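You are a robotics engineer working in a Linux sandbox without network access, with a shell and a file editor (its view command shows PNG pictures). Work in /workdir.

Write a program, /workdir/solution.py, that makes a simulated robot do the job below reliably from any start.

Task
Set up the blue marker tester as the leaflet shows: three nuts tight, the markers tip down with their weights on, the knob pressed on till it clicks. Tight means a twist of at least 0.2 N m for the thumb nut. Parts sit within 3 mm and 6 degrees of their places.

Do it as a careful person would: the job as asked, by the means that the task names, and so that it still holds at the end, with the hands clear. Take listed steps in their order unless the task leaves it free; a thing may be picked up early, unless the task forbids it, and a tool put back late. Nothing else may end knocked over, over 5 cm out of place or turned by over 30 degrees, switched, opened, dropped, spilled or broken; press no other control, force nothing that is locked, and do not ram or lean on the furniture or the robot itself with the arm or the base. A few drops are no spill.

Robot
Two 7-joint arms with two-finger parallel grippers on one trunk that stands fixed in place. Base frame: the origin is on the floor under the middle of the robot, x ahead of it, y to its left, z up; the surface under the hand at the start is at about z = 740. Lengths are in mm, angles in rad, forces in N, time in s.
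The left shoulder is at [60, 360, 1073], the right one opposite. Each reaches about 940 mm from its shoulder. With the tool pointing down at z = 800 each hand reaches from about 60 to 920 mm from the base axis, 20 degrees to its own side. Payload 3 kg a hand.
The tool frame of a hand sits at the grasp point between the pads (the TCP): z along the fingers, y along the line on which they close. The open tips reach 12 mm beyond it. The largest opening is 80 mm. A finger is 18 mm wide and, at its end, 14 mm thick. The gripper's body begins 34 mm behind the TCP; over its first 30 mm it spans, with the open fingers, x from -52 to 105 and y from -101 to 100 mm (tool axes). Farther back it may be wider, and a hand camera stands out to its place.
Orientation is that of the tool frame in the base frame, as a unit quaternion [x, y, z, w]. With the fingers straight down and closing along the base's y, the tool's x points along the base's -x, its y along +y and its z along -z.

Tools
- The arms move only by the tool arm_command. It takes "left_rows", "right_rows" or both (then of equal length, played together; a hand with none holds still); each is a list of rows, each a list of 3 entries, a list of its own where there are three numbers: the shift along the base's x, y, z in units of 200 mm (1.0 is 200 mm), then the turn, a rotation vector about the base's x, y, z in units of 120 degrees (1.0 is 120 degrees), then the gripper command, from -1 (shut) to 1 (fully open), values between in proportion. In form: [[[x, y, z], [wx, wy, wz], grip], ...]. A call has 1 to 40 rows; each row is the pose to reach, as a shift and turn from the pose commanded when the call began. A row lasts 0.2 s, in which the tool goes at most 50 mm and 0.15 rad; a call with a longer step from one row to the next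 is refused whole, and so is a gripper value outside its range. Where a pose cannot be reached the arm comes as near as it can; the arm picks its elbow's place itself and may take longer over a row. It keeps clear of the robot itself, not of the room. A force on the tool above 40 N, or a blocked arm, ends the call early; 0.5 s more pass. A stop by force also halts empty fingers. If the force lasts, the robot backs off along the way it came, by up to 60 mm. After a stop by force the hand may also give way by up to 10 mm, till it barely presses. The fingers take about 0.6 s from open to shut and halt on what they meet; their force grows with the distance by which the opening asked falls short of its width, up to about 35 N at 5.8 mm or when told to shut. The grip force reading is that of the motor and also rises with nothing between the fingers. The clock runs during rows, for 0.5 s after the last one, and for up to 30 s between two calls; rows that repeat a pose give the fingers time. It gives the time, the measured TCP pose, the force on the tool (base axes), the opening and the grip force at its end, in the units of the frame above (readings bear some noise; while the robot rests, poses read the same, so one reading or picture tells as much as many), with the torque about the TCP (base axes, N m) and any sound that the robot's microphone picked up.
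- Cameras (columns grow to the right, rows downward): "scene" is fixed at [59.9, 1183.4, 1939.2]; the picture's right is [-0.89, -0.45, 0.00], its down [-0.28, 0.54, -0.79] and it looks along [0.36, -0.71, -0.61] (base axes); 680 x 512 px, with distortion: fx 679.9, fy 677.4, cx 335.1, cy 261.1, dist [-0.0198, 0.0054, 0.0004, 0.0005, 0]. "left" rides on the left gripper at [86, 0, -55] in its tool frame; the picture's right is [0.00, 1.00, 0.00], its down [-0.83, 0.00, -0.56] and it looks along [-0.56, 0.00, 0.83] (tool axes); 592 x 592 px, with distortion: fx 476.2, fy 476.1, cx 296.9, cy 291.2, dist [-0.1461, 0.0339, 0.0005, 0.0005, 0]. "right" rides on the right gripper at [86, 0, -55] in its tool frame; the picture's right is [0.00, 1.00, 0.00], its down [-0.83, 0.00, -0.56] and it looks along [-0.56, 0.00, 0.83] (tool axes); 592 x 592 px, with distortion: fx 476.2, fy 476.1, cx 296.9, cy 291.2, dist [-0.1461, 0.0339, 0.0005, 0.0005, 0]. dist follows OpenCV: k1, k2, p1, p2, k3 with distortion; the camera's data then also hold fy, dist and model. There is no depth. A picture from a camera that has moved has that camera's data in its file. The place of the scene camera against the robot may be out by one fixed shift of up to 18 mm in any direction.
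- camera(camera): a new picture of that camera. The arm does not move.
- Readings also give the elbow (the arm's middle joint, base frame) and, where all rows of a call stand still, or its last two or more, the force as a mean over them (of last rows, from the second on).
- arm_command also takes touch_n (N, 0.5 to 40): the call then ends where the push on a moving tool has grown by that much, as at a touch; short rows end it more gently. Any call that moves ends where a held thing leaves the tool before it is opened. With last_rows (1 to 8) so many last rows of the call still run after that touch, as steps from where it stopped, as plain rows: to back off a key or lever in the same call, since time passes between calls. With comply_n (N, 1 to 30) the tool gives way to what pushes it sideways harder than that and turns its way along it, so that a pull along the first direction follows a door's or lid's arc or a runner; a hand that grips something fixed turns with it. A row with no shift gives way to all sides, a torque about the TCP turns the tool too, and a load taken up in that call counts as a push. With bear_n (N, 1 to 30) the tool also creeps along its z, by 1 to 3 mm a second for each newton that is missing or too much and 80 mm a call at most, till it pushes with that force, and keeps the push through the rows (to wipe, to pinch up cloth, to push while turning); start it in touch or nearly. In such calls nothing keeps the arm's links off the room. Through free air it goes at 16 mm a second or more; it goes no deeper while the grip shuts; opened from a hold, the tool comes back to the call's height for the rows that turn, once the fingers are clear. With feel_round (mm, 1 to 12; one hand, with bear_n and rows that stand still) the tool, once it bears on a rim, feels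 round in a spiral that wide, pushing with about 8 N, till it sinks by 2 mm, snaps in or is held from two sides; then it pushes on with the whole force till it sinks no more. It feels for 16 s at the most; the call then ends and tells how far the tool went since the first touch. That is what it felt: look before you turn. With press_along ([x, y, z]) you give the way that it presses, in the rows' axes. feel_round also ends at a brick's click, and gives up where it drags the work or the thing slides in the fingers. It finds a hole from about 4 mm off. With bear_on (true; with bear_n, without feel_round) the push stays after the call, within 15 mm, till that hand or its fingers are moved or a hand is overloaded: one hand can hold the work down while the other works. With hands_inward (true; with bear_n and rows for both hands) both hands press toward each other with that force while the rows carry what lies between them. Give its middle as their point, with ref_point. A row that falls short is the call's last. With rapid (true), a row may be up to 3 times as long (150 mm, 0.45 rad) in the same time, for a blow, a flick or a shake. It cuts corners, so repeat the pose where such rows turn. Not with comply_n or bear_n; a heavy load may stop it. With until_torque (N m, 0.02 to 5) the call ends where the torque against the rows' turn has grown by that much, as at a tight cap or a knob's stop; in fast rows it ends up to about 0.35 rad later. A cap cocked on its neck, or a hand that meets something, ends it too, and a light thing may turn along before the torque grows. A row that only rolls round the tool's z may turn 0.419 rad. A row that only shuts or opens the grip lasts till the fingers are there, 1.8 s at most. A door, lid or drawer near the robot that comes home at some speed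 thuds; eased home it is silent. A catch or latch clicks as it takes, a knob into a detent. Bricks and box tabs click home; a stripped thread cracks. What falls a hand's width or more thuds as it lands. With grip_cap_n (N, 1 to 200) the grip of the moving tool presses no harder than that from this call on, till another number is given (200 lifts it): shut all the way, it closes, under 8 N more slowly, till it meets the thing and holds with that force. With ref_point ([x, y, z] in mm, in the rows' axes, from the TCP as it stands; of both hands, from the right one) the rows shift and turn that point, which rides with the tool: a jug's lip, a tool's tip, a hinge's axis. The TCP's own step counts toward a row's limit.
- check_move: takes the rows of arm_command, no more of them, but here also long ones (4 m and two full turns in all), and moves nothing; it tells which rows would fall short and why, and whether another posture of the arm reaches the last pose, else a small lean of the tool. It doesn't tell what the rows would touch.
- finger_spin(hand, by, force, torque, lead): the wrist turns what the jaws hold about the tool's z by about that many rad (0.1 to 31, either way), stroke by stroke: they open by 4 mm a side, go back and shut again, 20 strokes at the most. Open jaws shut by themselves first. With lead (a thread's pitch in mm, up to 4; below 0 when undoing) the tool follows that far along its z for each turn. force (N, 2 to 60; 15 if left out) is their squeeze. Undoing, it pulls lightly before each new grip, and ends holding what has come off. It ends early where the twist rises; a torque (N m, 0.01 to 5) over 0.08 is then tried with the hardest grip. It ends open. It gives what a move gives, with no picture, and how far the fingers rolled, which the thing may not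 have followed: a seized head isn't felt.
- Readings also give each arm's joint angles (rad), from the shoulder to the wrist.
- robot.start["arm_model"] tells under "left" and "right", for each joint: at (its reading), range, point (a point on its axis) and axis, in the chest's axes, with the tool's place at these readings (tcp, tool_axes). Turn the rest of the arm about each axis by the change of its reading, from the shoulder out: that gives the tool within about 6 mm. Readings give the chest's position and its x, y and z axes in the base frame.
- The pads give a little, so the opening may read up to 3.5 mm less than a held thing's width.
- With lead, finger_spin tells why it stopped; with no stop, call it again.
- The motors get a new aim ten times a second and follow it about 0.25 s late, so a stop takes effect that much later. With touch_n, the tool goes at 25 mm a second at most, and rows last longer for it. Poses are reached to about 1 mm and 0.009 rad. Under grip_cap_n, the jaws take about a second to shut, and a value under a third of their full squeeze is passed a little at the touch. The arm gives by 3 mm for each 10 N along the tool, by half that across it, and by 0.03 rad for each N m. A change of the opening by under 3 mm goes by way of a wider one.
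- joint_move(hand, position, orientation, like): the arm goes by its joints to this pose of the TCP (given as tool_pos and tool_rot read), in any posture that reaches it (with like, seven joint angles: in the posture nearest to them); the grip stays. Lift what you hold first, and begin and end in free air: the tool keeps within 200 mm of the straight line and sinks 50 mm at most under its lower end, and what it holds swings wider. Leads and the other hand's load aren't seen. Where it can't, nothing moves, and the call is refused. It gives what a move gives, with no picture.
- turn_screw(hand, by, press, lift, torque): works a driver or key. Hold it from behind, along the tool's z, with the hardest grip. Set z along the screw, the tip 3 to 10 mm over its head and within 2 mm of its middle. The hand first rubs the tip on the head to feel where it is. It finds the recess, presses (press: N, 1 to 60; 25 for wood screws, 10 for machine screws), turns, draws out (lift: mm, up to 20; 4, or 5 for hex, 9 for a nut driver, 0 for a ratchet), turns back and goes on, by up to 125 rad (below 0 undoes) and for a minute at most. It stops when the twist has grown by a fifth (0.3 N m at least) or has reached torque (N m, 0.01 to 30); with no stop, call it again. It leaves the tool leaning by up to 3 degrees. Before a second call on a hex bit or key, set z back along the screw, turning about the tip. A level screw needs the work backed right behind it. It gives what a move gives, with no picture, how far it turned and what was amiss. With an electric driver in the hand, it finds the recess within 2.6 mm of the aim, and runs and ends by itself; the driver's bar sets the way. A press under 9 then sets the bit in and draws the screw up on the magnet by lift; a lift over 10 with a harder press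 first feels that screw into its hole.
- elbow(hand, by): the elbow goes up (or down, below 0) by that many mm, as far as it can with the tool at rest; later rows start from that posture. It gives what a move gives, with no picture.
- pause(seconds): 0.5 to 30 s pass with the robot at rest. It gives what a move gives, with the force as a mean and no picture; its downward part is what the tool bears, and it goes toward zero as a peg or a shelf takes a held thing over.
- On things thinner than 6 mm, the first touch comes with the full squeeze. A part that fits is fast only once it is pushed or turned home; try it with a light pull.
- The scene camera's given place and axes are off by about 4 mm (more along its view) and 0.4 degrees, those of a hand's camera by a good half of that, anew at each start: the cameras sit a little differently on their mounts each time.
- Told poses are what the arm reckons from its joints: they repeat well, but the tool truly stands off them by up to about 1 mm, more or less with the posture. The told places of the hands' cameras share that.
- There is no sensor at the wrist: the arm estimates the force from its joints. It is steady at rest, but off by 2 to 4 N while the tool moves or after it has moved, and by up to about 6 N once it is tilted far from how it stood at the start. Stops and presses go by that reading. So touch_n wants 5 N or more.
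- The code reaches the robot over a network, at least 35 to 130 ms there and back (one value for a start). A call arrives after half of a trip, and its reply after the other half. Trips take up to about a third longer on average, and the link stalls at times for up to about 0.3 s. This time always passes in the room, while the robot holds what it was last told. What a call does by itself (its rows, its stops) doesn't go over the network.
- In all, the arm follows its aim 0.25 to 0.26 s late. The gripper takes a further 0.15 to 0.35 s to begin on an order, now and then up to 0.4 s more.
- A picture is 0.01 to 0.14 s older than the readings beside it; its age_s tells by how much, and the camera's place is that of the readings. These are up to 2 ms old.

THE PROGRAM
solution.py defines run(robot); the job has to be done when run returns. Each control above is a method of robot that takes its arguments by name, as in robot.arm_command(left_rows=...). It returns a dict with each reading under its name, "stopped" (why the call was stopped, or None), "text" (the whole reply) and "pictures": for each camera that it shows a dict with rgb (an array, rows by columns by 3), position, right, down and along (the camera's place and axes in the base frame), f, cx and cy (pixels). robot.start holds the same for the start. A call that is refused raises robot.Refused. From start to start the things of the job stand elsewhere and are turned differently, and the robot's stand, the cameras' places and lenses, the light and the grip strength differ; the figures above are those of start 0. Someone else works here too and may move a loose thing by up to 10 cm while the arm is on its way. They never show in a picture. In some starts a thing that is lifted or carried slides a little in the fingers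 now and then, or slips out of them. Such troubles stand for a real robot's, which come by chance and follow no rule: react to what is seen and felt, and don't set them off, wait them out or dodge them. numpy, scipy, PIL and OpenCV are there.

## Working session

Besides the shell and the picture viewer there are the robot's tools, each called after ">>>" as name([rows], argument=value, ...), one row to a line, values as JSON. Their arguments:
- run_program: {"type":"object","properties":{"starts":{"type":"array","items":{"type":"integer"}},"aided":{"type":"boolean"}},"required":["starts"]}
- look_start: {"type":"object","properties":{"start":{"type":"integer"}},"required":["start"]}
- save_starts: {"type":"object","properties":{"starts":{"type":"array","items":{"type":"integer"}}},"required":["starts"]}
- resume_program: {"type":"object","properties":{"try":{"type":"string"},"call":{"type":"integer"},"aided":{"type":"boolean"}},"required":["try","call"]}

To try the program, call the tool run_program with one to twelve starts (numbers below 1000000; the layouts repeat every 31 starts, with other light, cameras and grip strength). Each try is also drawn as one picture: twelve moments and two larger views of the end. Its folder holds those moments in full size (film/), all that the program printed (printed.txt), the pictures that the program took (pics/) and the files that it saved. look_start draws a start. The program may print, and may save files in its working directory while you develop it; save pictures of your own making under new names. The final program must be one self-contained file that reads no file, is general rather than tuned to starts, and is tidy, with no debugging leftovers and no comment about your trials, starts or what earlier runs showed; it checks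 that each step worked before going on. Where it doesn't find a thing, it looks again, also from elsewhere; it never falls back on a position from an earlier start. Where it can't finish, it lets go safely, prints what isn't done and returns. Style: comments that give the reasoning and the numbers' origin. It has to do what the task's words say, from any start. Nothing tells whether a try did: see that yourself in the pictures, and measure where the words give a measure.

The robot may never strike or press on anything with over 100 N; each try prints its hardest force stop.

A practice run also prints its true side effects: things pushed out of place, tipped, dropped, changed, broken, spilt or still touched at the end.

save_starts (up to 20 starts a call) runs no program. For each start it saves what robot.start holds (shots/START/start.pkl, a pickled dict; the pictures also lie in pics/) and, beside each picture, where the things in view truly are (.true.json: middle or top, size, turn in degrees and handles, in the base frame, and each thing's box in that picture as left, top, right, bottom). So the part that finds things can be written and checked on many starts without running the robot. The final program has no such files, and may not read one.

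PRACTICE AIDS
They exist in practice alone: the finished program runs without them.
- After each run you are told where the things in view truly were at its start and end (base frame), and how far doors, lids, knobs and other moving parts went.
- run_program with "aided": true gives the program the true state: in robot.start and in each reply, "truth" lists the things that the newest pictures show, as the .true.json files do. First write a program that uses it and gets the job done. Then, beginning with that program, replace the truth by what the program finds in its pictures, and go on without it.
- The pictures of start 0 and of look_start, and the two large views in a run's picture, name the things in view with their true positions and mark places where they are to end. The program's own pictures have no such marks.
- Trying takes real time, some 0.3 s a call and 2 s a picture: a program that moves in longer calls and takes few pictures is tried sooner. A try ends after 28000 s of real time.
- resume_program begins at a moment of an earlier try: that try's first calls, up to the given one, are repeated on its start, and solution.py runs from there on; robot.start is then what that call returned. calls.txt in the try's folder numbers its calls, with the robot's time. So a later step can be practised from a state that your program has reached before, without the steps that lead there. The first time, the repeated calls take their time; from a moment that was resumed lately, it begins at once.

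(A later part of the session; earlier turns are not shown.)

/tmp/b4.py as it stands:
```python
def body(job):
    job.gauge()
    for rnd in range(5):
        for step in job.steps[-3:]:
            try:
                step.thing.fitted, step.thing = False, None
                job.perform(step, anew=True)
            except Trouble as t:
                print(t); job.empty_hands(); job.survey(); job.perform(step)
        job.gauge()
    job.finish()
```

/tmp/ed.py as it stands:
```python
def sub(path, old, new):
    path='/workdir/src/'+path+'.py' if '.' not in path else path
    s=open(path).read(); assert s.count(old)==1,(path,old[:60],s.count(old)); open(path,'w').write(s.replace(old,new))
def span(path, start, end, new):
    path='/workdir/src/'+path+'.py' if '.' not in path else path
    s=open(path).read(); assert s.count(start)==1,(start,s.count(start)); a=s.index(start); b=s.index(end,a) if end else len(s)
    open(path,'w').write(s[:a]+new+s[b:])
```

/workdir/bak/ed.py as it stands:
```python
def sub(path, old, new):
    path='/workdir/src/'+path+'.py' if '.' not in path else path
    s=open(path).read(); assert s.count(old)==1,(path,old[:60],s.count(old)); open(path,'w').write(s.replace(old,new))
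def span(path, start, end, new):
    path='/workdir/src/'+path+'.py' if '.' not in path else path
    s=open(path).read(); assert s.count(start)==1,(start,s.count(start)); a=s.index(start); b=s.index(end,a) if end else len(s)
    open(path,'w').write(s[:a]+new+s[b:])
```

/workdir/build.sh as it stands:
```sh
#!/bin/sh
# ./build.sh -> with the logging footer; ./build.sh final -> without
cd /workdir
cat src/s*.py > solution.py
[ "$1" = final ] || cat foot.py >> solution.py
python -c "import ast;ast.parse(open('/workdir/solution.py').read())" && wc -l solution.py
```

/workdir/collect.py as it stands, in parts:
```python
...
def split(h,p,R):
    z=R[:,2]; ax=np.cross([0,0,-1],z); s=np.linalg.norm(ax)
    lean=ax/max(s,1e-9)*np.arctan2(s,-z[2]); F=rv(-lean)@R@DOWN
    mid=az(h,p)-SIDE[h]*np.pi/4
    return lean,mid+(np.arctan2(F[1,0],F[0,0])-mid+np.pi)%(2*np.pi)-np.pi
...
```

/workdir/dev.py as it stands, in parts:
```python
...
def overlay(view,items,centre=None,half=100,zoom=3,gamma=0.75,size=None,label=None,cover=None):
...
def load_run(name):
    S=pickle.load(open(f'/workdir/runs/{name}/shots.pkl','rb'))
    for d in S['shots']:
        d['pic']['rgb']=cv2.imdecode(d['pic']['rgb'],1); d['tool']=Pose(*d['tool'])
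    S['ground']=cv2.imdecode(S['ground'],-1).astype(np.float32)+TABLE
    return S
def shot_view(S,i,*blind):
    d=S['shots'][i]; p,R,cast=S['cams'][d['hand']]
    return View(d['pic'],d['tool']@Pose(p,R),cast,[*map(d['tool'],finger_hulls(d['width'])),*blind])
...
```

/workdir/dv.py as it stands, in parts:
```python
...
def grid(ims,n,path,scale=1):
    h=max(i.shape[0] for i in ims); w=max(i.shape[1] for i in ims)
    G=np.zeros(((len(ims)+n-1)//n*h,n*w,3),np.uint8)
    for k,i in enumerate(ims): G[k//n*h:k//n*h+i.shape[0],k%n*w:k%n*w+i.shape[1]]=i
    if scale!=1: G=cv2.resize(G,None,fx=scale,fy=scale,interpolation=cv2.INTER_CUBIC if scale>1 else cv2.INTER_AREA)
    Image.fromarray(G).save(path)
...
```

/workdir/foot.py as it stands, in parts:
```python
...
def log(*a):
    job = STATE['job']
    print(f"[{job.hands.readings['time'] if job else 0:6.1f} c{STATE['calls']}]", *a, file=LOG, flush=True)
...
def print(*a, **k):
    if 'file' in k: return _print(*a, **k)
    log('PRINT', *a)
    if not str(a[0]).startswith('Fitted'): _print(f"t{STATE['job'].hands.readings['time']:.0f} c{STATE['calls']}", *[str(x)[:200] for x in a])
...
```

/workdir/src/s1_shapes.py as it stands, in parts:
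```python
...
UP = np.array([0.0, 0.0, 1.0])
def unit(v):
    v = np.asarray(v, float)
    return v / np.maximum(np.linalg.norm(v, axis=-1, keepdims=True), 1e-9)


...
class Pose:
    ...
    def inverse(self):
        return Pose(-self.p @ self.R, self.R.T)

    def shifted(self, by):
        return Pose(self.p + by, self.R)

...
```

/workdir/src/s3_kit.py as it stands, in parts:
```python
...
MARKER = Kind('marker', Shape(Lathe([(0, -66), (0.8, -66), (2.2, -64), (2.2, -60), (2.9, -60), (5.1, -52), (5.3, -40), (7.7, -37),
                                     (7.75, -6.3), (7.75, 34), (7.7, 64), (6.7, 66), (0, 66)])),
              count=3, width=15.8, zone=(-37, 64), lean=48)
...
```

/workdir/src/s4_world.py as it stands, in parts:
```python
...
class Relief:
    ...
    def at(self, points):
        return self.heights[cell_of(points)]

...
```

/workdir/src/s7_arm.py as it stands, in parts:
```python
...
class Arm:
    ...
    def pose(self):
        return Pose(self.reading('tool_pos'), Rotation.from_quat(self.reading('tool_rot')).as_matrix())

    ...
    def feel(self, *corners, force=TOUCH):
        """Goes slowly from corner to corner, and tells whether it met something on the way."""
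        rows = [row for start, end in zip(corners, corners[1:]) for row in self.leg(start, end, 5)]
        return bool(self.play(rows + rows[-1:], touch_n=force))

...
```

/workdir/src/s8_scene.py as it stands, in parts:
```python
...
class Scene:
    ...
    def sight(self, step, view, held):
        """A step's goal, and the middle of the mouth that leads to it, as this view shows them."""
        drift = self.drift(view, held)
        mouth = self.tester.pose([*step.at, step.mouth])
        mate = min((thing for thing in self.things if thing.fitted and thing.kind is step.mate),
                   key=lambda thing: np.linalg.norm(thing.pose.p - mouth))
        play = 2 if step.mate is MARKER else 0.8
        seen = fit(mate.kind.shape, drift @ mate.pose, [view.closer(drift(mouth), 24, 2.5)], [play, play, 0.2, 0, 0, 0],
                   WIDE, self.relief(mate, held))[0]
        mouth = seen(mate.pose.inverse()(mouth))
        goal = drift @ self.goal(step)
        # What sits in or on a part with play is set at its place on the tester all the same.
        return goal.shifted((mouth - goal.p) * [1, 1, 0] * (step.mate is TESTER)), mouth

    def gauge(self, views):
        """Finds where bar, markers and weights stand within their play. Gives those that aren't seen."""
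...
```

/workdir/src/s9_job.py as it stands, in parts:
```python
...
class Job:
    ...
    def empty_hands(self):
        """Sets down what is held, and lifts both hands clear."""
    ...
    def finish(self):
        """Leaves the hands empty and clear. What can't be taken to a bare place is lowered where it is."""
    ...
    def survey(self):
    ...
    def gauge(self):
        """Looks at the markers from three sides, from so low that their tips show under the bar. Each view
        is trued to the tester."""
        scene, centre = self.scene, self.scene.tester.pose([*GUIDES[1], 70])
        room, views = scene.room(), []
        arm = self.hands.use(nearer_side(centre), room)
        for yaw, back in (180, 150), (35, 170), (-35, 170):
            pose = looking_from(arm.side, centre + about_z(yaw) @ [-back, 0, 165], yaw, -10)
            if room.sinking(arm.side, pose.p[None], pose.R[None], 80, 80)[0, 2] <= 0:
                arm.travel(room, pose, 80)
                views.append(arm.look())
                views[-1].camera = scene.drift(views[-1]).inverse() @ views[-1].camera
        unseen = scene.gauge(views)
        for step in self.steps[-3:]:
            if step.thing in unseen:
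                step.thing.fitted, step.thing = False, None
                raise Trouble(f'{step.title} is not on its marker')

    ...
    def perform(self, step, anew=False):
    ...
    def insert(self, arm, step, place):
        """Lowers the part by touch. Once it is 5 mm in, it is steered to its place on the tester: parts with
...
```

```bash
cd /workdir; cut -c1-260 runs/031_start3/log.txt | sed -n 1,110p
```

```text
      . 1201.3 c1 r n30  p[759.5, -103.6, 975.9] F[-0.5, -1.2, -0.1] T[0.09, -0.19, 0.05] w80.0 g0 e1183  
[1201.3 c2] picture: #0 (0.0s)
[1201.3 c2] drift: [-0.2  0.4 -0.1] yaw 0.05 (0.1s)
      . 1206.5 c3 r n22  p[680.0, -133.9, 976.3] F[-1.2, -0.5, -0.2] T[0.24, -0.26, 0.15] w80.0 g0 e1253  
[1206.5 c4] picture: #1 (0.0s)
[1206.5 c4] drift: [-0.   0.3  0. ] yaw 0.03 (0.1s)
      . 1209.7 c5 r n12  p[680.2, -46.7, 975.3] F[-2.3, 0.2, 0.5] T[-0.14, -0.47, 0.11] w80.0 g0 e1188  
[1209.7 c6] picture: #2 (0.0s)
[1209.7 c6] drift: [-0.3  0.  -0.1] yaw 0.02 (0.1s)
[1209.7 c6] gauge: 3 views, unseen [] (1.3s)
[1209.7 c6] PRINT G c -0.2 -0.5 | t -1.9 +0.5 w +2.0 -3.5 =4.0 | t -1.9 -0.8 w +3.2 +0.1 =3.2 | t -1.1 -0.4 w +2.7 -1.1 =2.9
[1209.7 c6] gauge: None (1.8s)
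[1209.7 c6] STEP the left weight
[1209.7 c6] TAKE weight [744.1 -53.7 927.9] T2.2 right price 2.3 pitch 3 at [0.  0.  5.3] open 40 pick [744.2 -53.9 933.2] lean 2 yaw 90 place [742.1 -50.3 933.3] lean 3 yaw 135
      . 1216.0 c7 r n18  p[745.5, -73.5, 978.7] F[-1.9, -3.1, 1.6] T[0.23, -0.3, 0.02] w40.0 g0 e1200  
[1216.0 c8] picture: #3 (0.0s)
[1216.0 c8] refit: weight [744.2 -53.2 927.9] T2.0 score 0.69 (0.0s)
[1216.0 c8] examine: weight was [744.1 -53.7 927.9] T2.2 seen [744.2 -53.2 927.9] T2.0 err [ 0.2 -0.2  0.9] trueT3 (0.1s)
      . 1218.1 c9 r n7  p[745.1, -53.2, 961.3] F[-1.6, -1.7, 0.0] T[0.1, -0.23, 0.21] w40.0 g0 e1188  
      . 1219.1 c10 r n2  p[745.1, -53.3, 961.3] F[-1.0, -1.5, 0.4] T[0.12, -0.15, 0.14] w40.0 g0 e1188  
      . 1221.3 c11 r n8 {'touch_n': 8} p[744.6, -53.7, 932.5] F[-2.8, -0.3, 1.2] T[-0.01, -0.21, 0.05] w40.0 g0 e1178  
      . 1222.5 c12 r n1  p[743.6, -53.5, 932.3] F[-0.8, 0.4, 0.3] T[-0.03, -0.25, 0.11] w25.6 g35 e1180  
      . 1223.9 c13 r n4  p[744.2, -52.8, 950.7] F[-1.3, 0.0, -1.2] T[0.18, -0.36, -0.02] w25.6 g35 e1186  
      . 1227.1 c14 r n13  p[742.8, -50.9, 964.4] F[-1.7, -0.7, -0.6] T[0.08, -0.22, 0.1] w25.6 g35 e1205  
[1227.1 c14]    before: held [-0.4 -0.   4.4] [742.6 -50.8 960. ] T0.2
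[1227.1 c15] picture: #4 (0.0s)
[1227.1 c15] look_past_load: held [0.1 0.  4.7] load [743.1 -51.2 959.7] T0.3 err [ 0.1 -0.2 -0.3] trueT1 (0.1s)
[1227.1 c15] drift: [0.4 0.3 0. ] yaw 0.04 (0.1s)
[1227.1 c15] sight: goal [742.5 -49.9 928. ] mouth [741.7 -50.3 928. ] (0.1s)
      . 1228.6 c16 r n3  p[740.9, -50.7, 950.6] F[-1.2, 0.3, 0.0] T[0.1, -0.17, -0.16] w25.6 g35 e1203  
      . 1229.9 c17 r n5 {'touch_n': 8} p[741.4, -49.5, 944.9] F[-1.6, -1.0, 0.9] T[0.21, -0.32, 0.05] w25.6 g35 e1200 stopped in row 4 (right hand): the force on the tool changed by as much as was asked; the commanded pose now l 
[1229.9 c17] short: True [-0.8  0.1 12.2] (0.0s)
[1229.9 c17] short: True [-0.8  0.1 12.2] (0.0s)
      . 1231.3 c18 r n4  p[741.5, -49.9, 965.0] F[-0.3, -0.7, -0.3] T[0.22, -0.06, -0.03] w25.6 g35 e1206  
[1231.3 c18]    before: held [0.1 0.  4.7] [741.8 -50.2 960.3] T0.3
[1231.3 c19] picture: #5 (0.0s)
[1231.3 c19] look_past_load: held [0.3 0.  4.6] load [741.8 -50.3 960.4] T0.4 err [-0.2  0.7  0.4] trueT1 (0.1s)
[1231.3 c19] drift: [ 0.3  0.5 -0.1] yaw 0.05 (0.1s)
[1231.3 c19] sight: goal [742.3 -49.7 927.9] mouth [741.  -48.5 927.9] (0.1s)
      . 1232.8 c20 r n3  p[739.9, -48.8, 951.4] F[-1.8, -1.5, 0.8] T[0.24, -0.41, 0.16] w25.6 g35 e1203  
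      . 1234.2 c21 r n5 {'touch_n': 8} p[741.4, -47.0, 946.3] F[-0.3, -0.9, 1.3] T[-0.02, -0.11, 0.2] w25.6 g35 e1200 stopped in row 4 (right hand): the force on the tool changed by as much as was asked; the commanded pose now l 
[1234.2 c21] short: True [-0.6  2.3 13.8] (0.0s)
      . 1251.2 c22 r n2 {'bear_n': 12, 'feel_round': 4, 'press_along': [0, 0, -1]} p[740.5, -44.6, 946.0] F[0.0, -2.9, 7.4] T[0.12, 0.07, 0.09] w25.6 g35 e1197  ['the right tool went since the first touch: [0.1, 1.9, -0.1]']
      . 1252.3 c23 r n5 {'touch_n': 8} p[740.6, -44.6, 946.1] F[-1.2, -0.7, 1.2] T[0.26, -0.24, -0.13] w25.6 g35 e1197 stopped in row 3 (right hand): the force on the tool changed by as much as was asked; the commanded pose now l 
[1252.3 c23] short: True [-1.4  4.7 13.6] (0.0s)
      . 1253.7 c24 r n4  p[739.8, -48.4, 964.0] F[-1.4, -1.0, -1.3] T[0.04, -0.32, -0.01] w25.6 g35 e1205  
[1253.7 c24]    before: held [0.3 0.  4.6] [740.1 -48.8 959.4] T0.3
[1253.7 c25] picture: #6 (0.0s)
[1253.7 c25] look_past_load: held [0.3 0.1 4.6] load [740.1 -48.8 959.4] T0.4 err [-0.9  0.2  0.4] trueT1 (0.1s)
[1253.7 c25] drift: [-0.   0.5 -0. ] yaw 0.06 (0.1s)
[1253.7 c25] sight: goal [742.  -49.8 928. ] mouth [741.9 -48.5 928. ] (0.1s)
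      . 1255.2 c26 r n3  p[741.8, -48.4, 950.7] F[-1.5, -0.9, 0.2] T[-0.04, -0.22, 0.0] w25.6 g35 e1201  
      . 1256.5 c27 r n5 {'touch_n': 8} p[742.5, -47.6, 946.3] F[-1.0, -2.0, 1.9] T[0.23, -0.17, 0.02] w25.6 g35 e1197 stopped in row 4 (right hand): the force on the tool changed by as much as was asked; the commanded pose now l 
[1256.5 c27] short: True [ 0.8  1.8 13.8] (0.0s)
      . 1273.7 c28 r n2 {'bear_n': 12, 'feel_round': 4, 'press_along': [0, 0, -1]} p[741.5, -48.4, 945.7] F[-1.1, -1.8, 10.0] T[0.09, -0.23, 0.16] w25.6 g35 e1198  ['the right tool went since the first touch: [-0.3, -1.2, -0.2]']
      . 1275.0 c29 r n5 {'touch_n': 8} p[742.5, -47.9, 946.0] F[-1.0, -0.7, 1.5] T[0.05, -0.14, -0.01] w25.6 g35 e1197 stopped in row 3 (right hand): the force on the tool changed by as much as was asked; the commanded pose now l 
[1275.0 c29] short: True [ 0.8  1.5 13.5] (0.0s)
      . 1276.3 c30 r n4  p[740.3, -47.8, 963.4] F[-2.1, -0.7, 0.0] T[0.17, -0.28, -0.04] w25.6 g35 e1204  
[1276.3 c30] PRINT the left weight doesn't go home
[1276.3 c30]    before: held [0.3 0.1 4.6] [740.6 -48.2 958.8] T0.4
[1276.3 c31] picture: #7 (0.0s)
[1276.3 c31] look_past_load: held [0.3 0.1 4.5] load [740.6 -48.2 958.9] T0.4 err [-0.4 -0.2 -0.1] trueT1 (0.1s)
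      . 1280.0 c32 r n14  p[487.7, -47.4, 786.8] F[-2.7, -1.1, 0.6] T[0.29, -0.39, 0.1] w25.6 g35 e1221  
      . 1282.5 c33 r n9 {'touch_n': 8} p[489.0, -48.5, 759.0] F[0.2, -2.6, 1.5] T[0.32, -0.19, -0.17] w25.6 g35 e1206 stopped in row 9 (right hand): the force on the tool changed by as much as was asked; the commanded pose now l 
      . 1283.7 c34 r n1  p[489.0, -48.4, 759.0] F[-0.6, -2.4, 1.0] T[0.42, -0.2, -0.15] w36.4 g0 e1206  
      . 1285.0 c35 r n4  p[488.9, -48.1, 779.0] F[-2.2, -1.9, 0.0] T[0.31, -0.3, 0.01] w36.4 g0 e1218  
      . 1289.2 c36 r n18  p[399.8, -479.9, 1060.1] F[-0.5, -0.9, 1.0] T[0.1, -0.04, 0.11] w36.4 g0 e1304  
      . 1292.2 c37 l n12  p[494.8, 309.6, 1061.5] F[-1.3, -2.6, 1.4] T[0.15, -0.2, -0.42] w80.0 g0 e1382  
[1292.2 c38] picture: #8 (0.0s)
[1292.2 c39] picture: #9 (0.0s)
      . 1294.5 c40 l n7  p[494.9, 109.3, 1061.2] F[-1.3, -1.8, 2.1] T[-0.07, -0.19, -0.21] w80.0 g0 e1385  
[1294.5 c41] picture: #10 (0.0s)
[1294.5 c42] picture: #11 (0.0s)
      . 1296.8 c43 l n7  p[678.8, 80.2, 1064.0] F[-0.3, -1.3, 2.2] T[0.01, 0.04, -0.21] w80.0 g0 e1256  
[1296.8 c44] picture: #12 (0.0s)
[1296.8 c45] picture: #13 (0.0s)
      . 1299.2 c46 l n8  p[699.0, 310.2, 1065.4] F[-2.2, -2.2, 1.5] T[-0.03, -0.22, -0.3] w80.0 g0 e1286  
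[1299.2 c47] picture: #14 (0.0s)
[1299.2 c48] picture: #15 (0.0s)
      . 1306.3 c49 l n31  p[769.3, 289.6, 1046.3] F[1.1, -1.9, 2.4] T[0.03, 0.4, 0.26] w80.0 g0 e1340  
[1306.3 c50] picture: #16 (0.0s)
[1306.3 c51] picture: #17 (0.0s)
      . 1308.8 c52 l n7  p[769.1, 79.8, 1045.7] F[1.6, -2.6, 0.6] T[0.27, 0.2, 0.14] w80.0 g0 e1299  
[1308.8 c53] picture: #18 (0.0s)
[1308.8 c54] picture: #19 (0.0s)
[1308.8 c54] refit: board [676.  115.4 750. ] T0.0 score 0.43 (0.8s)
[1308.8 c54] refit: pillar [729.7  72.9 785. ] T1.0 score 0.03 (0.1s)
[1308.8 c54] refit: pillar [727.3 120.8 785. ] T1.3 score 0.03 (0.1s)
[1308.8 c54] refit: pillar [729.  159.2 785. ] T1.6 score 0.06 (0.1s)
[1308.8 c54] refit: marker [777.  72. 820.] T1.7 score 0.10 (0.1s)
[1308.8 c54] refit: marker [775.7 118.6 820. ] T0.8 score 0.07 (0.1s)
[1308.8 c54] refit: marker [774.4 164.3 820. ] T1.6 score 0.08 (0.1s)
[1308.8 c54] take_stock: 
    tester [700.  -90.2 780. ] T0.0
    board [676.  115.3 750. ] T0.0
    weight [488.8 -49.  754. ] T0.0
    missing [] (2.5s)
[1308.8 c54] STEP the left weight
      . 1317.8 c55 l n28  p[399.8, 479.7, 1060.2] F[-1.0, -1.3, 2.7] T[0.1, -0.11, -0.1] w80.0 g0 e1333  
      . 1319.9 c56 r n7  p[760.0, -103.8, 975.6] F[-1.5, 0.2, 1.3] T[-0.07, -0.21, -0.03] w80.0 g0 e1185  
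[1319.9 c57] picture: #20 (0.0s)
[1319.9 c57] drift: [ 0.1 -0.3 -0.2] yaw -0.03 (0.1s)
      . 1325.1 c58 r n22  p[680.3, -134.4, 976.0] F[-1.0, -0.5, 0.6] T[0.13, -0.16, -0.05] w80.0 g0 e1267  
[1325.1 c59] picture: #21 (0.0s)
[1325.1 c59] drift: [ 0.5 -0.1 -0.1] yaw 0.04 (0.1s)
      . 1328.3 c60 r n12  p[679.5, -45.9, 976.0] F[-1.1, -1.0, 0.3] T[0.09, 0.04, 0.14] w80.0 g0 e1198  
[1328.3 c61] picture: #22 (0.0s)
[1328.3 c61] drift: [-0.1  0.4 -0.1] yaw 0.01 (0.1s)
[1328.3 c61] gauge: 3 views, unseen [] (1.1s)
[1328.3 c61] PRINT G c -0.3 -0.5 | t -3.1 +3.1 | t -2.0 -0.7 w +3.8 +0.2 =3.8 | t -1.1 -0.1 w +2.9 -0.9 =3.1
```

```bash
cd /workdir; export OMP_NUM_THREADS=1; cat > /tmp/v1.py <<'EOF'
import sys; sys.path.insert(0,'/workdir')
from dev import *
S=load_run('031_start3')
ims=[]
for j in (2,4,5,6,21,22):
    v=shot_view(S,j); d=S['shots'][j]
    ims.append(overlay(v,[],np.array([742,-50,925 if j in (4,5,6) else 880.]),half=70 if j in (4,5,6) else 150,size=560,label=str(j)))
    print(j,[(t['name'],t['centre'],t['tilt']) for t in d['truth'] if abs(t['centre'][1]+50)<8 and t['centre'][2]>850])
grid(ims,3,'/tmp/a.png')
EOF
python /tmp/v1.py
```

```text
2 [('guide bush', [742.0, -51.0, 859.0], 0), ('test marker', [742.0, -51.0, 862.0], 3), ('load weight', [744.0, -53.0, 927.0], 3)]
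4 [('guide bush', [742.0, -51.0, 859.0], 0), ('test marker', [742.0, -51.0, 862.0], 3), ('load weight', [743.0, -51.0, 960.0], 1)]
5 [('guide bush', [742.0, -50.0, 859.0], 0), ('test marker', [742.0, -50.0, 862.0], 2), ('load weight', [742.0, -51.0, 960.0], 1)]
6 [('guide bush', [742.0, -50.0, 859.0], 0), ('test marker', [742.0, -50.0, 862.0], 3), ('load weight', [741.0, -49.0, 959.0], 1)]
21 [('guide bush', [741.0, -50.0, 859.0], 1), ('test marker', [741.0, -50.0, 862.0], 4)]
22 [('guide bush', [741.0, -50.0, 859.0], 1), ('test marker', [741.0, -50.0, 862.0], 4)]
```

View /tmp/a.png

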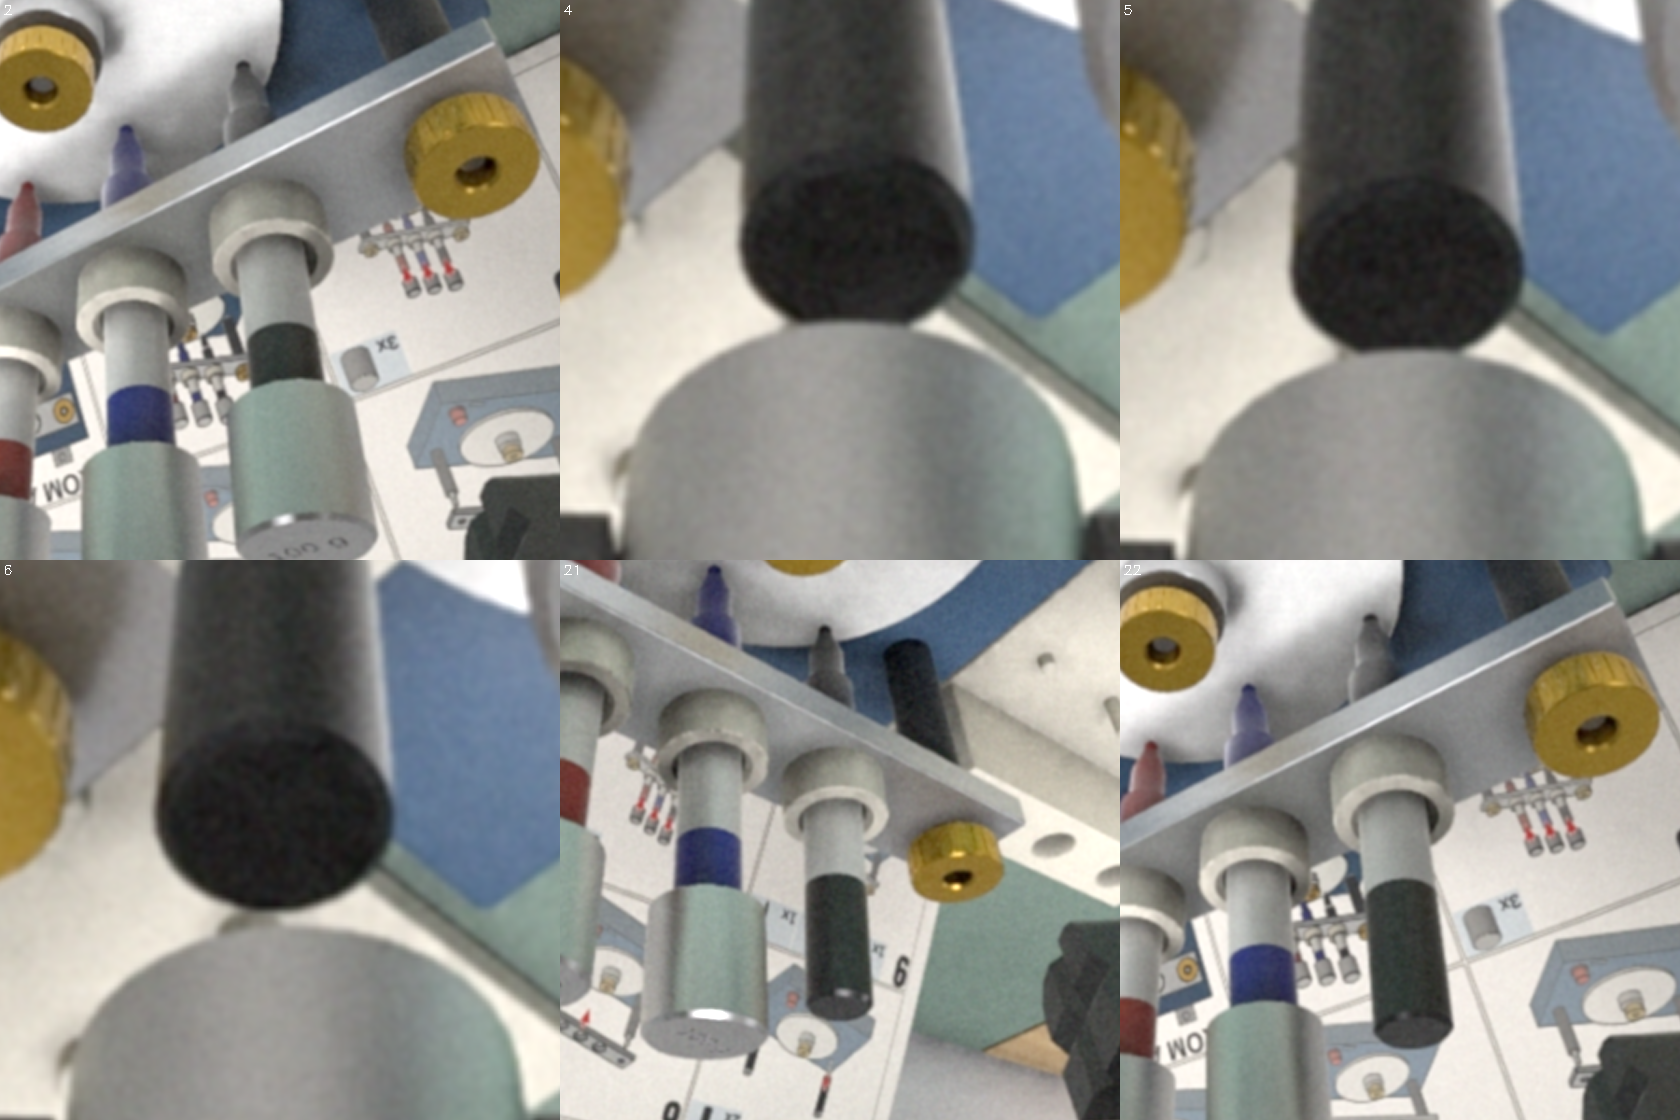

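```bash
cd /workdir; cat > /tmp/e2.py <<'EOF'
import sys; sys.path.insert(0,'/tmp')
from ed import *
sub('s8_scene', "        mouth = seen(mate.pose.inverse()(mouth))\n", "        mouth = seen(mate.kind.top * UP if mate.kind.turned else mate.pose.inverse()(mouth))\n")
sub('s9_job', "[-back, 0, 165], yaw, -10)", "[-back, 0, 165], yaw, -14)")
EOF
python /tmp/e2.py; export OMP_NUM_THREADS=1; python /tmp/exp.py 028_start3 349 /tmp/b4.py
```

```text
2344 solution.py
shot call 350 step 18 held None
```

>>> resume_program(try="028_start3", call=533, aided=true)

```text
start 3: the program ran to its end; ended at 1768 s after 349 calls; force stops 0; side effects: none; picture: runs/032_start3/film.png
truly, at the start (base frame, mm): thrust ring middle [848.0, 254.0, 745.0], turned -127.0 degrees; test disc middle [689.0, -320.0, 750.0], turned -29.0 degrees; pillar middle [725.0, 163.0, 785.0], turned -89.0 degrees; pillar middle [726.0, 117.0, 785.0], turned -89.0 degrees; bridge bar middle [567.0, -105.0, 745.0], turned -88.0 degrees; guide bush middle [754.0, 257.0, 755.0], turned 50.0 degrees; test marker middle [776.0, 117.0, 820.0], turned -89.0 degrees; load weight middle [644.0, 290.0, 754.0], turned -103.0 degrees; guide bush middle [513.0, -123.0, 753.0], turned 98.0 degrees; test marker middle [777.0, 71.0, 820.0], turned -89.0 degrees; load weight middle [429.0, 24.0, 754.0], turned 102.0 degrees; guide bush middle [634.0, 220.0, 753.0], turned -5.0 degrees; test marker middle [773.0, 164.0, 820.0], turned -89.0 degrees; load weight middle [584.0, 175.0, 764.0], turned 61.0 degrees; thumb nut middle [437.0, 98.0, 747.0], turned 2.0 degrees; thumb nut middle [591.0, -19.0, 752.0], turned 137.0 degrees
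truly, at the end (base frame, mm): test disc middle [700.0, -90.0, 800.0], turned 3.0 degrees; pillar middle [742.0, -177.0, 815.0], turned 173.0 degrees; pillar middle [742.0, -2.0, 815.0], turned -22.0 degrees; bridge bar middle [742.0, -90.0, 855.0], turned -90.0 degrees; guide bush middle [741.0, -50.0, 859.0], turned 46.0 degrees; test marker middle [741.0, -51.0, 862.0], turned -44.0 degrees; load weight middle [744.0, -132.0, 928.0], turned 153.0 degrees; guide bush middle [741.0, -91.0, 859.0], turned -120.0 degrees; test marker middle [742.0, -91.0, 862.0], turned -73.0 degrees; load weight middle [743.0, -91.0, 928.0], turned 42.0 degrees; guide bush middle [742.0, -130.0, 859.0], turned -44.0 degrees; test marker middle [743.0, -131.0, 862.0], turned -35.0 degrees; load weight middle [740.0, -52.0, 928.0], turned 90.0 degrees; thumb nut middle [742.0, -2.0, 867.0], turned -39.0 degrees; thumb nut middle [700.0, -90.0, 817.0], turned 146.0 degrees; thumb nut middle [742.0, -178.0, 867.0], turned -62.0 degrees
t1210 c6 G c -0.3 -0.5 | t -1.9 +0.6 w +1.8 -3.5 =3.9 | t -1.8 -0.8 w +3.0 +0.2 =3.0 | t -1.0 -0.4 w +2.6 -1.1 =2.8
t1277 c48 the middle weight doesn't sit right
t1352 c93 G c -0.3 -0.5 | t -1.4 +0.2 w +2.7 +0.1 =2.7 | t -1.5 -0.8 w +3.9 +0.5 =4.0 | t +1.6 -1.1 w -3.4 -1.4 =3.7
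t1453 c159 G c -0.3 -0.5 | t -1.0 -0.3 w +3.0 -1.0 =3.1 | t -0.6 -1.0 w +2.0 +1.8 =2.6 | t +0.3 -0.8 w +1.5 +0.1 =1.5
t1557 c222 G c -0.3 -0.5 | t -0.6 -0.0 w +0.0 -3.5 =3.5 | t -0.5 -1.0 w +1.7 +1.9 =2.6 | t +0.3 -0.7 w +0.7 -2.3 =2.4
t1661 c285 G c -0.3 -0.5 | t -0.6 -0.1 w +2.6 -2.0 =3.3 | t -0.6 -1.1 w +3.1 +0.9 =3.2 | t +0.2 -0.4 w +1.9 -2.0 =2.7
t1764 c348 G c -0.3 -0.6 | t -0.3 +0.1 w -1.9 -2.3 =3.0 | t -0.6 -1.0 w +1.0 -0.8 =1.3 | t -0.0 -0.1 w +1.7 -1.8 =2.5
```

```bash
cd /workdir; python - <<'EOF'
import re
L=open('runs/032_start3/log.txt').read().split('\n')
for k,l in enumerate(L):
    if 'STEP' in l: print(l[-18:],end=' ')
    if 'PRINT G' in l or "doesn" in l: print(l)
    if 'sight:' in l: s=l.split('sight:')[1][:70]
    if 'look_past_load' in l: h=l.split('load:')[1].split('load')[0]+l.split('err')[-1][:18]
    if 'stirring' in l:
        print(h,s); print('     ',l.split('stirring:')[1][:-7], end=' ')
        j=k+1
        while 'short' not in L[j]:
            m=re.search(r'p\[(.*?)\] F(\[.*?\])',L[j]); print(m.group(1),'S' if 'stopped' in L[j] else '',end=' | '); j+=1
        print(L[j].split('short:')[1][:26])
        while 'examine' not in L[j]: j+=1
        print('      ',L[j].split('seen')[1])
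EOF
```

```text
[1210.1 c6] PRINT G c -0.3 -0.5 | t -1.9 +0.6 w +1.8 -3.5 =3.9 | t -1.8 -0.8 w +3.0 +0.2 =3.0 | t -1.0 -0.4 w +2.6 -1.1 =2.8
EP the left weight  held [-0.6  0.   5.6]  [-0.   0.4 -0. ]   goal [742.2 -49.8 928. ] mouth [744.2 -53.1 928. ] (0.1s)
       [[-0.39, -0.39], [-2.15, 0.76], [-0.39, -0.39], [-0.2, -0.19]] 742.2, -50.0, 936.7  | 740.0, -49.6, 936.4  | 742.2, -50.8, 936.5  | 742.0, -50.4, 936.9  | 742.8, -49.9, 933.7 S |  False [0.4 0.1 0.1] (0.0s
        [744.9 -50.  928. ] T0.7 err [ 0.9  0.  -0. ] trueT2 (0.1s)
 the middle weight  held [ 0.2  0.  15.9]  [ 0.3 -0.   0.3]   goal [742.1 -89.9 928.1] mouth [745.3 -89.1 928. ] (0.1s)
       [[-0.47, -0.53], [-2.53, -0.92], [-0.47, -0.53], [-0.23, -0.27]] 741.5, -90.7, 947.0  | 740.1, -90.0, 946.8  | 741.8, -90.7, 947.0  | 742.2, -90.0, 947.2  | 742.3, -90.2, 943.9 S |  False [ 0.1 -0.5 -0.1] (0
        [746.3 -89.3 928. ] T2.1 err [ 0.3 -0.3 -0. ] trueT2 (0.2s)
[1276.9 c48] PRINT the middle weight doesn't sit right
 the middle weight P the right weight  held [ 0.3  0.  16.4]  [ 0.2 -0.1  0.3]   goal [ 741.6 -130.   928.1] mouth [ 744.3 -131.   928.1] (0.1s)
       [[-0.98, -0.39], [-0.98, -0.39], [-0.49, -0.19]] 740.7, -130.4, 947.4  | 740.8, -130.5, 947.4  | 741.0, -129.9, 947.2  | 742.0, -130.6, 944.2  |  False [ 0.3 -0.8 -0.3] (0
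        [ 738.9 -131.3  928. ] T1.8 err [-0.1 -0.3 -0. ] trueT2 (0.1s)
[1351.5 c93] PRINT G c -0.3 -0.5 | t -1.4 +0.2 w +2.7 +0.1 =2.7 | t -1.5 -0.8 w +3.9 +0.5 =4.0 | t +1.6 -1.1 w -3.4 -1.4 =3.7
EP the left weight  held [ 0.4  0.  16.2]  [0.1 0.2 0.3] tru  goal [742.2 -49.7 928. ] mouth [745. -50. 928.] (0.1s)
       [[-0.43, -0.38], [-2.23, 0.71], [-0.43, -0.38], [-0.22, -0.19]] 741.9, -50.5, 946.9  | 740.0, -48.4, 946.7  | 742.5, -49.4, 947.7  | 741.3, -49.4, 946.8  | 743.2, -50.2, 944.1  |  False [ 0.9 -0.8 -0.1] (0
        [745.2 -50.8 928. ] T1.4 err [ 0.2  0.2 -0. ] trueT1 (0.1s)
 the middle weight  held [-0.4  0.  15.8]  [-0.2 -0.2  0.6]   goal [742.1 -89.7 928.1] mouth [745.7 -89.6 928. ] (0.1s)
       [[-0.49, -0.54], [-2.51, -1.1], [-0.49, -0.54], [-0.24, -0.27]] 741.9, -90.5, 947.0  | 739.0, -90.9, 947.4  | 741.8, -91.5, 946.4  | 741.9, -90.2, 947.0  | 742.0, -90.5, 944.0 S |  False [ 0.  -0.4  0.1] (0
        [744.4 -88.2 928. ] T1.5 err [ 0.4 -0.2  0. ] trueT2 (0.1s)
P the right weight  held [-0.4  0.  15.9]  [ 0.5 -0.1  0.8]   goal [ 742.3 -129.8  928.1] mouth [ 738.5 -130.6  928.1] (0.1s)
       [[-0.14, -0.55], [1.86, -1.19], [-0.14, -0.55], [-0.07, -0.27]] 742.2, -130.8, 947.1  | 743.7, -131.8, 947.7  | 742.0, -129.8, 946.6  | 741.9, -131.2, 946.9  | 742.6, -130.6, 944.1 S |  False [ 0.5 -0.4  0.1] (0
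        [ 743.6 -129.9  928. ] T0.9 err [ 0.6  0.1 -0. ] trueT1 (0.1s)
[1453.2 c159] PRINT G c -0.3 -0.5 | t -1.0 -0.3 w +3.0 -1.0 =3.1 | t -0.6 -1.0 w +2.0 +1.8 =2.6 | t +0.3 -0.8 w +1.5 +0.1 =1.5
EP the left weight  held [-0.3  0.  16.4]  [ 0.3 -0.5  0.2]   goal [742.1 -50.2 928. ] mouth [745.1 -50.5 928. ] (0.1s)
       [[-0.98, -0.28], [-0.98, -0.28], [-0.49, -0.14]] 741.9, -51.6, 947.0  | 741.0, -50.1, 947.5  | 741.2, -50.4, 947.0  | 742.0, -50.7, 944.6 S |  False [-0.  -0.2  0.2] (0
        [742.  -53.1 928. ] T0.5 err [ 0.  -0.1 -0. ] trueT1 (0.1s)
 the middle weight  held [0.1 0.  4.3]  [-0.  -0.   0.9]   goal [742.2 -89.6 928.1] mouth [743.8 -88.  928.1] (0.1s)
       [[-0.56, -0.96], [-0.56, -0.96], [-0.28, -0.48]] 742.1, -91.0, 935.5  | 741.6, -89.9, 935.3  | 741.6, -90.7, 935.4  | 742.7, -89.9, 932.7 S |  False [ 0.5 -0.3  0.3] (0
        [743.9 -88.  928. ] T1.5 err [-0.1 -0.   0. ] trueT2 (0.1s)
P the right weight  held [-0.   0.   4.2]  [0.5 0.1 0.9] tru  goal [ 742.  -129.6  928.1] mouth [ 743.5 -130.1  928.1] (0.1s)
       [[0.26, -0.76], [0.26, -0.76], [0.13, -0.38]] 742.2, -130.9, 935.0  | 742.9, -129.7, 935.6  | 741.9, -129.6, 935.7  | 743.0, -131.6, 932.2 S |  False [ 1.  -2.  -0.1] (0
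        [ 743.  -132.4  928. ] T0.3 err [-0.  -0.4 -0. ] trueT1 (0.1s)
[1557.4 c222] PRINT G c -0.3 -0.5 | t -0.6 -0.0 w +0.0 -3.5 =3.5 | t -0.5 -1.0 w +1.7 +1.9 =2.6 | t +0.3 -0.7 w +0.7 -2.3 =2.4
EP the left weight  held [-0.2  0.   4.9]  [-0.3  0.   0.6]   goal [742.  -49.8 928.1] mouth [742.9 -52.7 928. ] (0.1s)
       [[-0.55, -0.02], [-0.55, -0.02], [-0.28, -0.01]] 741.0, -49.7, 935.6  | 742.0, -49.8, 936.3  | 741.4, -50.2, 935.4  | 743.0, -50.1, 932.9 S |  False [ 1.  -0.1 -0. ] (0
        [743.9 -50.9 928. ] T0.6 err [-0.1  0.1 -0. ] trueT1 (0.1s)
 the middle weight  held [-0.3  0.   4.8]  [ 0.3 -0.3  0.4]   goal [742.4 -89.7 928.2] mouth [744.6 -88.4 928.2] (0.1s)
       [[-0.45, -1.05], [-0.45, -1.05], [-0.23, -0.52]] 742.6, -91.8, 935.9  | 741.1, -90.5, 936.2  | 742.2, -90.7, 935.7  | 742.6, -90.7, 933.0 S |  False [ 0.4 -0.7  0. ] (0
        [745.5 -89.1 928. ] T1.6 err [ 0.5 -0.1  0. ] trueT2 (0.1s)
P the right weight  held [-0.7  0.   4.7]  [-0.4 -0.3  0.9]   goal [ 742.7 -130.1  928. ] mouth [ 743. -131.  928.] (0.1s)
       [[0.29, -0.73], [0.29, -0.73], [0.14, -0.37]] 742.8, -131.8, 936.3  | 743.2, -131.7, 935.4  | 743.1, -130.5, 935.2  | 743.3, -131.7, 932.6  |  False [ 0.6 -0.9 -0.1] (0
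        [ 744.1 -131.9  928. ] T0.4 err [ 0.1  0.1 -0. ] trueT1 (0.1s)
[1660.7 c285] PRINT G c -0.3 -0.5 | t -0.6 -0.1 w +2.6 -2.0 =3.3 | t -0.6 -1.1 w +3.1 +0.9 =3.2 | t +0.2 -0.4 w +1.9 -2.0 =2.7
EP the left weight  held [ 0.5  0.  15.7]  [0.3 0.2 0.7] tru  goal [742.  -49.7 928.1] mouth [744.4 -51.2 928.1] (0.1s)
       [[-0.56, -0.05], [-0.56, -0.05], [-0.28, -0.03]] 741.8, -49.0, 946.9  | 742.0, -49.0, 946.1  | 741.4, -49.7, 946.2  | 741.9, -49.4, 943.8 S |  False [-0.3 -0.1  0.1] (0
        [740.8 -52.  928. ] T0.7 err [-0.2  0.  -0. ] trueT1 (0.1s)
 the middle weight  held [ 0.2  0.  16.8]  [0.  0.2 0.9] tru  goal [741.8 -89.7 928.1] mouth [744.9 -89.2 928.1] (0.1s)
       [[-0.61, -1.06], [-0.61, -1.06], [-0.31, -0.53]] 740.3, -90.9, 948.4  | 741.5, -90.6, 947.6  | 741.6, -90.2, 948.1  | 742.4, -90.4, 944.7  |  False [ 0.5 -0.9 -0.3] (0
        [743.2 -90.7 928. ] T0.6 err [ 0.2 -0.7 -0. ] trueT1 (0.1s)
P the right weight  held [-0.4 -0.   5.4]  [ 0.3 -0.2  0.5]   goal [ 742.2 -129.9  928. ] mouth [ 743.2 -131.7  928. ] (0.1s)
       [[0.21, -0.44], [0.21, -0.44], [0.1, -0.22]] 742.3, -130.3, 936.9  | 742.3, -131.4, 936.2  | 742.2, -130.3, 936.8  | 742.4, -130.1, 933.3 S |  False [ 0.2  0.3 -0.1] (0
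        [ 743.9 -131.8  928. ] T0.6 err [-0.1  0.2 -0. ] trueT1 (0.1s)
[1763.5 c348] PRINT G c -0.3 -0.6 | t -0.3 +0.1 w -1.9 -2.3 =3.0 | t -0.6 -1.0 w +1.0 -0.8 =1.3 | t -0.0 -0.1 w +1.7 -1.8 =2.5
```

```bash
cd /workdir; cat > /tmp/b5.py <<'EOF'
def stirring(self, step):
    goal = self.scene.goal(step).p
    bar = self.steps[6].thing
    marker = next(other.thing for other in self.steps if other.kind is MARKER and other.at == step.at)
    guide = (bar.pose([0, step.at[1], 0]) - goal)[:2]
    tip = (marker.pose(MARKER.bottom * UP) - goal)[:2]
    way = unit(tip - guide)
    aim = guide + np.clip(2.2 - guide @ way, 1.9, 2.45) * way
    print('   aim', step.title[4], np.round(aim, 1))
    return [[tip], [aim]]
Job.stirring = stirring
def seat(self, home, *paths):
    for path in paths:
        self.feel(self.pose, *(home.shifted([*shift, 0.8]) for shift in path))
    print('      got', np.round(self.pose.p - home.p, 1))
Arm.seat = seat
def body(job):
    job.gauge()
    for rnd in range(5):
        for step in job.steps[-3:]:
            try:
                step.thing.fitted, step.thing = False, None
                job.perform(step, anew=True)
            except Trouble as t:
                print(t); job.empty_hands(); job.survey(); job.perform(step)
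        job.gauge()
    job.hands.robot.pause(seconds=30); job.hands.robot.pause(seconds=30); job.gauge()
    job.finish()
EOF
export OMP_NUM_THREADS=1; python /tmp/exp.py 028_start3 349 /tmp/b5.py
```

```text
2344 solution.py
shot call 350 step 18 held None
```

>>> resume_program(try="028_start3", call=533, aided=true)

```text
start 3: the program ran to its end; ended at 1704 s after 300 calls; force stops 0; side effects: none; picture: runs/033_start3/film.png
truly, at the start (base frame, mm): thrust ring middle [848.0, 254.0, 745.0], turned -127.0 degrees; test disc middle [689.0, -320.0, 750.0], turned -29.0 degrees; pillar middle [725.0, 163.0, 785.0], turned -89.0 degrees; pillar middle [726.0, 117.0, 785.0], turned -89.0 degrees; bridge bar middle [567.0, -105.0, 745.0], turned -88.0 degrees; guide bush middle [754.0, 257.0, 755.0], turned 50.0 degrees; test marker middle [776.0, 117.0, 820.0], turned -89.0 degrees; load weight middle [644.0, 290.0, 754.0], turned -103.0 degrees; guide bush middle [513.0, -123.0, 753.0], turned 98.0 degrees; test marker middle [777.0, 71.0, 820.0], turned -89.0 degrees; load weight middle [429.0, 24.0, 754.0], turned 102.0 degrees; guide bush middle [634.0, 220.0, 753.0], turned -5.0 degrees; test marker middle [773.0, 164.0, 820.0], turned -89.0 degrees; load weight middle [584.0, 175.0, 764.0], turned 61.0 degrees; thumb nut middle [437.0, 98.0, 747.0], turned 2.0 degrees; thumb nut middle [591.0, -19.0, 752.0], turned 137.0 degrees
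truly, at the end (base frame, mm): test disc middle [700.0, -90.0, 800.0], turned 3.0 degrees; pillar middle [742.0, -177.0, 815.0], turned 173.0 degrees; pillar middle [742.0, -2.0, 815.0], turned -22.0 degrees; bridge bar middle [742.0, -90.0, 855.0], turned -90.0 degrees; guide bush middle [741.0, -51.0, 859.0], turned 49.0 degrees; test marker middle [741.0, -51.0, 862.0], turned -46.0 degrees; load weight middle [744.0, -131.0, 928.0], turned 107.0 degrees; guide bush middle [741.0, -91.0, 859.0], turned -122.0 degrees; test marker middle [740.0, -91.0, 862.0], turned -74.0 degrees; load weight middle [739.0, -91.0, 928.0], turned 42.0 degrees; guide bush middle [742.0, -130.0, 859.0], turned -42.0 degrees; test marker middle [743.0, -131.0, 862.0], turned -37.0 degrees; load weight middle [740.0, -52.0, 928.0], turned 15.0 degrees; thumb nut middle [742.0, -2.0, 867.0], turned -39.0 degrees; thumb nut middle [700.0, -90.0, 817.0], turned 146.0 degrees; thumb nut middle [742.0, -178.0, 867.0], turned -62.0 degrees
t1210 c6 G c -0.2 -0.4 | t -1.9 +0.5 w +2.0 -3.5 =4.0 | t -1.9 -0.8 w +3.2 +0.1 =3.2 | t -1.0 -0.4 w +2.7 -1.2 =2.9
t1232 c17    aim l [-2.1  0.6]
t1233 c19       got [-1.9  0.2  1. ]
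t1253 c34    aim m [-2.  -0.9]
t1255 c36       got [-2.  -0.7  0.3]
t1274 c51    aim r [-2.2 -0.4]
t1276 c53       got [-1.9 -0.3  0.8]
t1293 c63 G c -0.3 -0.6 | t -1.7 +0.4 w +2.8 -2.6 =3.9 | t -1.3 -0.7 w -2.5 -0.8 =2.6 | t -1.4 -0.5 w +1.3 +2.3 =2.6
t1313 c74    aim l [-2.2  0.7]
t1315 c76       got [-2.5  1.9  1. ]
t1336 c91    aim m [-2.2 -0.7]
t1338 c93       got [-1.4 -0.9  0.8]
t1359 c108    aim r [-2.3 -0.5]
t1361 c110       got [-2.2 -0.5  1.2]
t1378 c120 G c -0.3 -0.5 | t -0.4 -0.2 w -2.3 +1.7 =2.8 | t -1.2 -0.8 w -2.8 -0.9 =2.9 | t -0.9 -0.3 w -2.0 -1.6 =2.6
t1397 c131    aim l [-1.1  1.8]
t1399 c133       got [-1.5  1.2  0.8]
t1418 c148    aim m [-2.2 -1. ]
t1420 c150       got [-2.7 -0.5  0.5]
t1440 c165    aim r [-2.3  0.3]
t1442 c167       got [-2.5  0.1  0.7]
t1460 c177 G c -0.4 -0.5 | t -0.3 -0.4 w -1.3 +1.6 =2.1 | t -0.9 -0.7 w -3.1 -1.3 =3.3 | t -0.7 -0.2 w -2.6 -0.1 =2.6
t1480 c188    aim l [0.3 1.8]
t1482 c190       got [0.1 1.8 0.7]
t1501 c205    aim m [-2.2 -1. ]
t1503 c207       got [-1.9 -1.5  0.8]
t1522 c222    aim r [-2.1  0.9]
t1524 c224       got [-2.8  0.3  1.2]
t1541 c234 G c -0.3 -0.5 | t -0.5 -0.8 w +0.7 +2.0 =2.1 | t -0.7 -0.6 w -2.2 -2.4 =3.2 | t -0.1 -0.6 w -2.8 +0.3 =2.8
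t1560 c245    aim l [-1.3 -2.1]
t1562 c247       got [-1.8 -1.8  1.1]
t1582 c262    aim m [-2.1 -1.1]
t1584 c264       got [-2.5 -1.3  0. ]
t1602 c279    aim r [ 1.5 -1.7]
t1604 c281       got [ 1.8 -1.3  0.6]
t1621 c291 G c -0.3 -0.5 | t -0.3 -0.8 w -2.3 -2.2 =3.2 | t -0.5 -0.3 w -3.1 -1.7 =3.5 | t +0.3 -0.7 w +1.6 -1.2 =2.0
t1700 c299 G c -0.3 -0.5 | t -0.4 -0.8 w -2.4 -2.3 =3.3 | t -0.5 -0.4 w -3.1 -1.7 =3.6 | t +0.3 -0.7 w +1.5 -1.2 =1.9
```

```bash
cd /workdir; python - <<'EOF'
s=open('/tmp/b5.py').read()
s=s.replace("way = unit(tip - guide)","way = unit(tip - 1.5 * guide)").replace("np.clip(2.2 - guide @ way, 1.9, 2.45) * way","2.2 * way").replace("return [[tip], [aim]]","return [[tip], [aim], [guide + 0.9 * way]]")
s=s.replace("""0.8]) for shift in path))
    print('      got', np.round(self.pose.p - home.p, 1))""","""0.8]) for shift in path)); got.append(np.round(self.pose.p - home.p, 1)[:2])
    print('      got', *got)""").replace("def seat(self, home, *paths):\n","def seat(self, home, *paths):\n    got = []\n").replace("    job.hands.robot.pause(seconds=30); job.hands.robot.pause(seconds=30); job.gauge()\n","")
open('/tmp/b6.py','w').write(s)
EOF
export OMP_NUM_THREADS=1; python /tmp/exp.py 028_start3 349 /tmp/b6.py
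```

```text
2344 solution.py
shot call 350 step 18 held None
```

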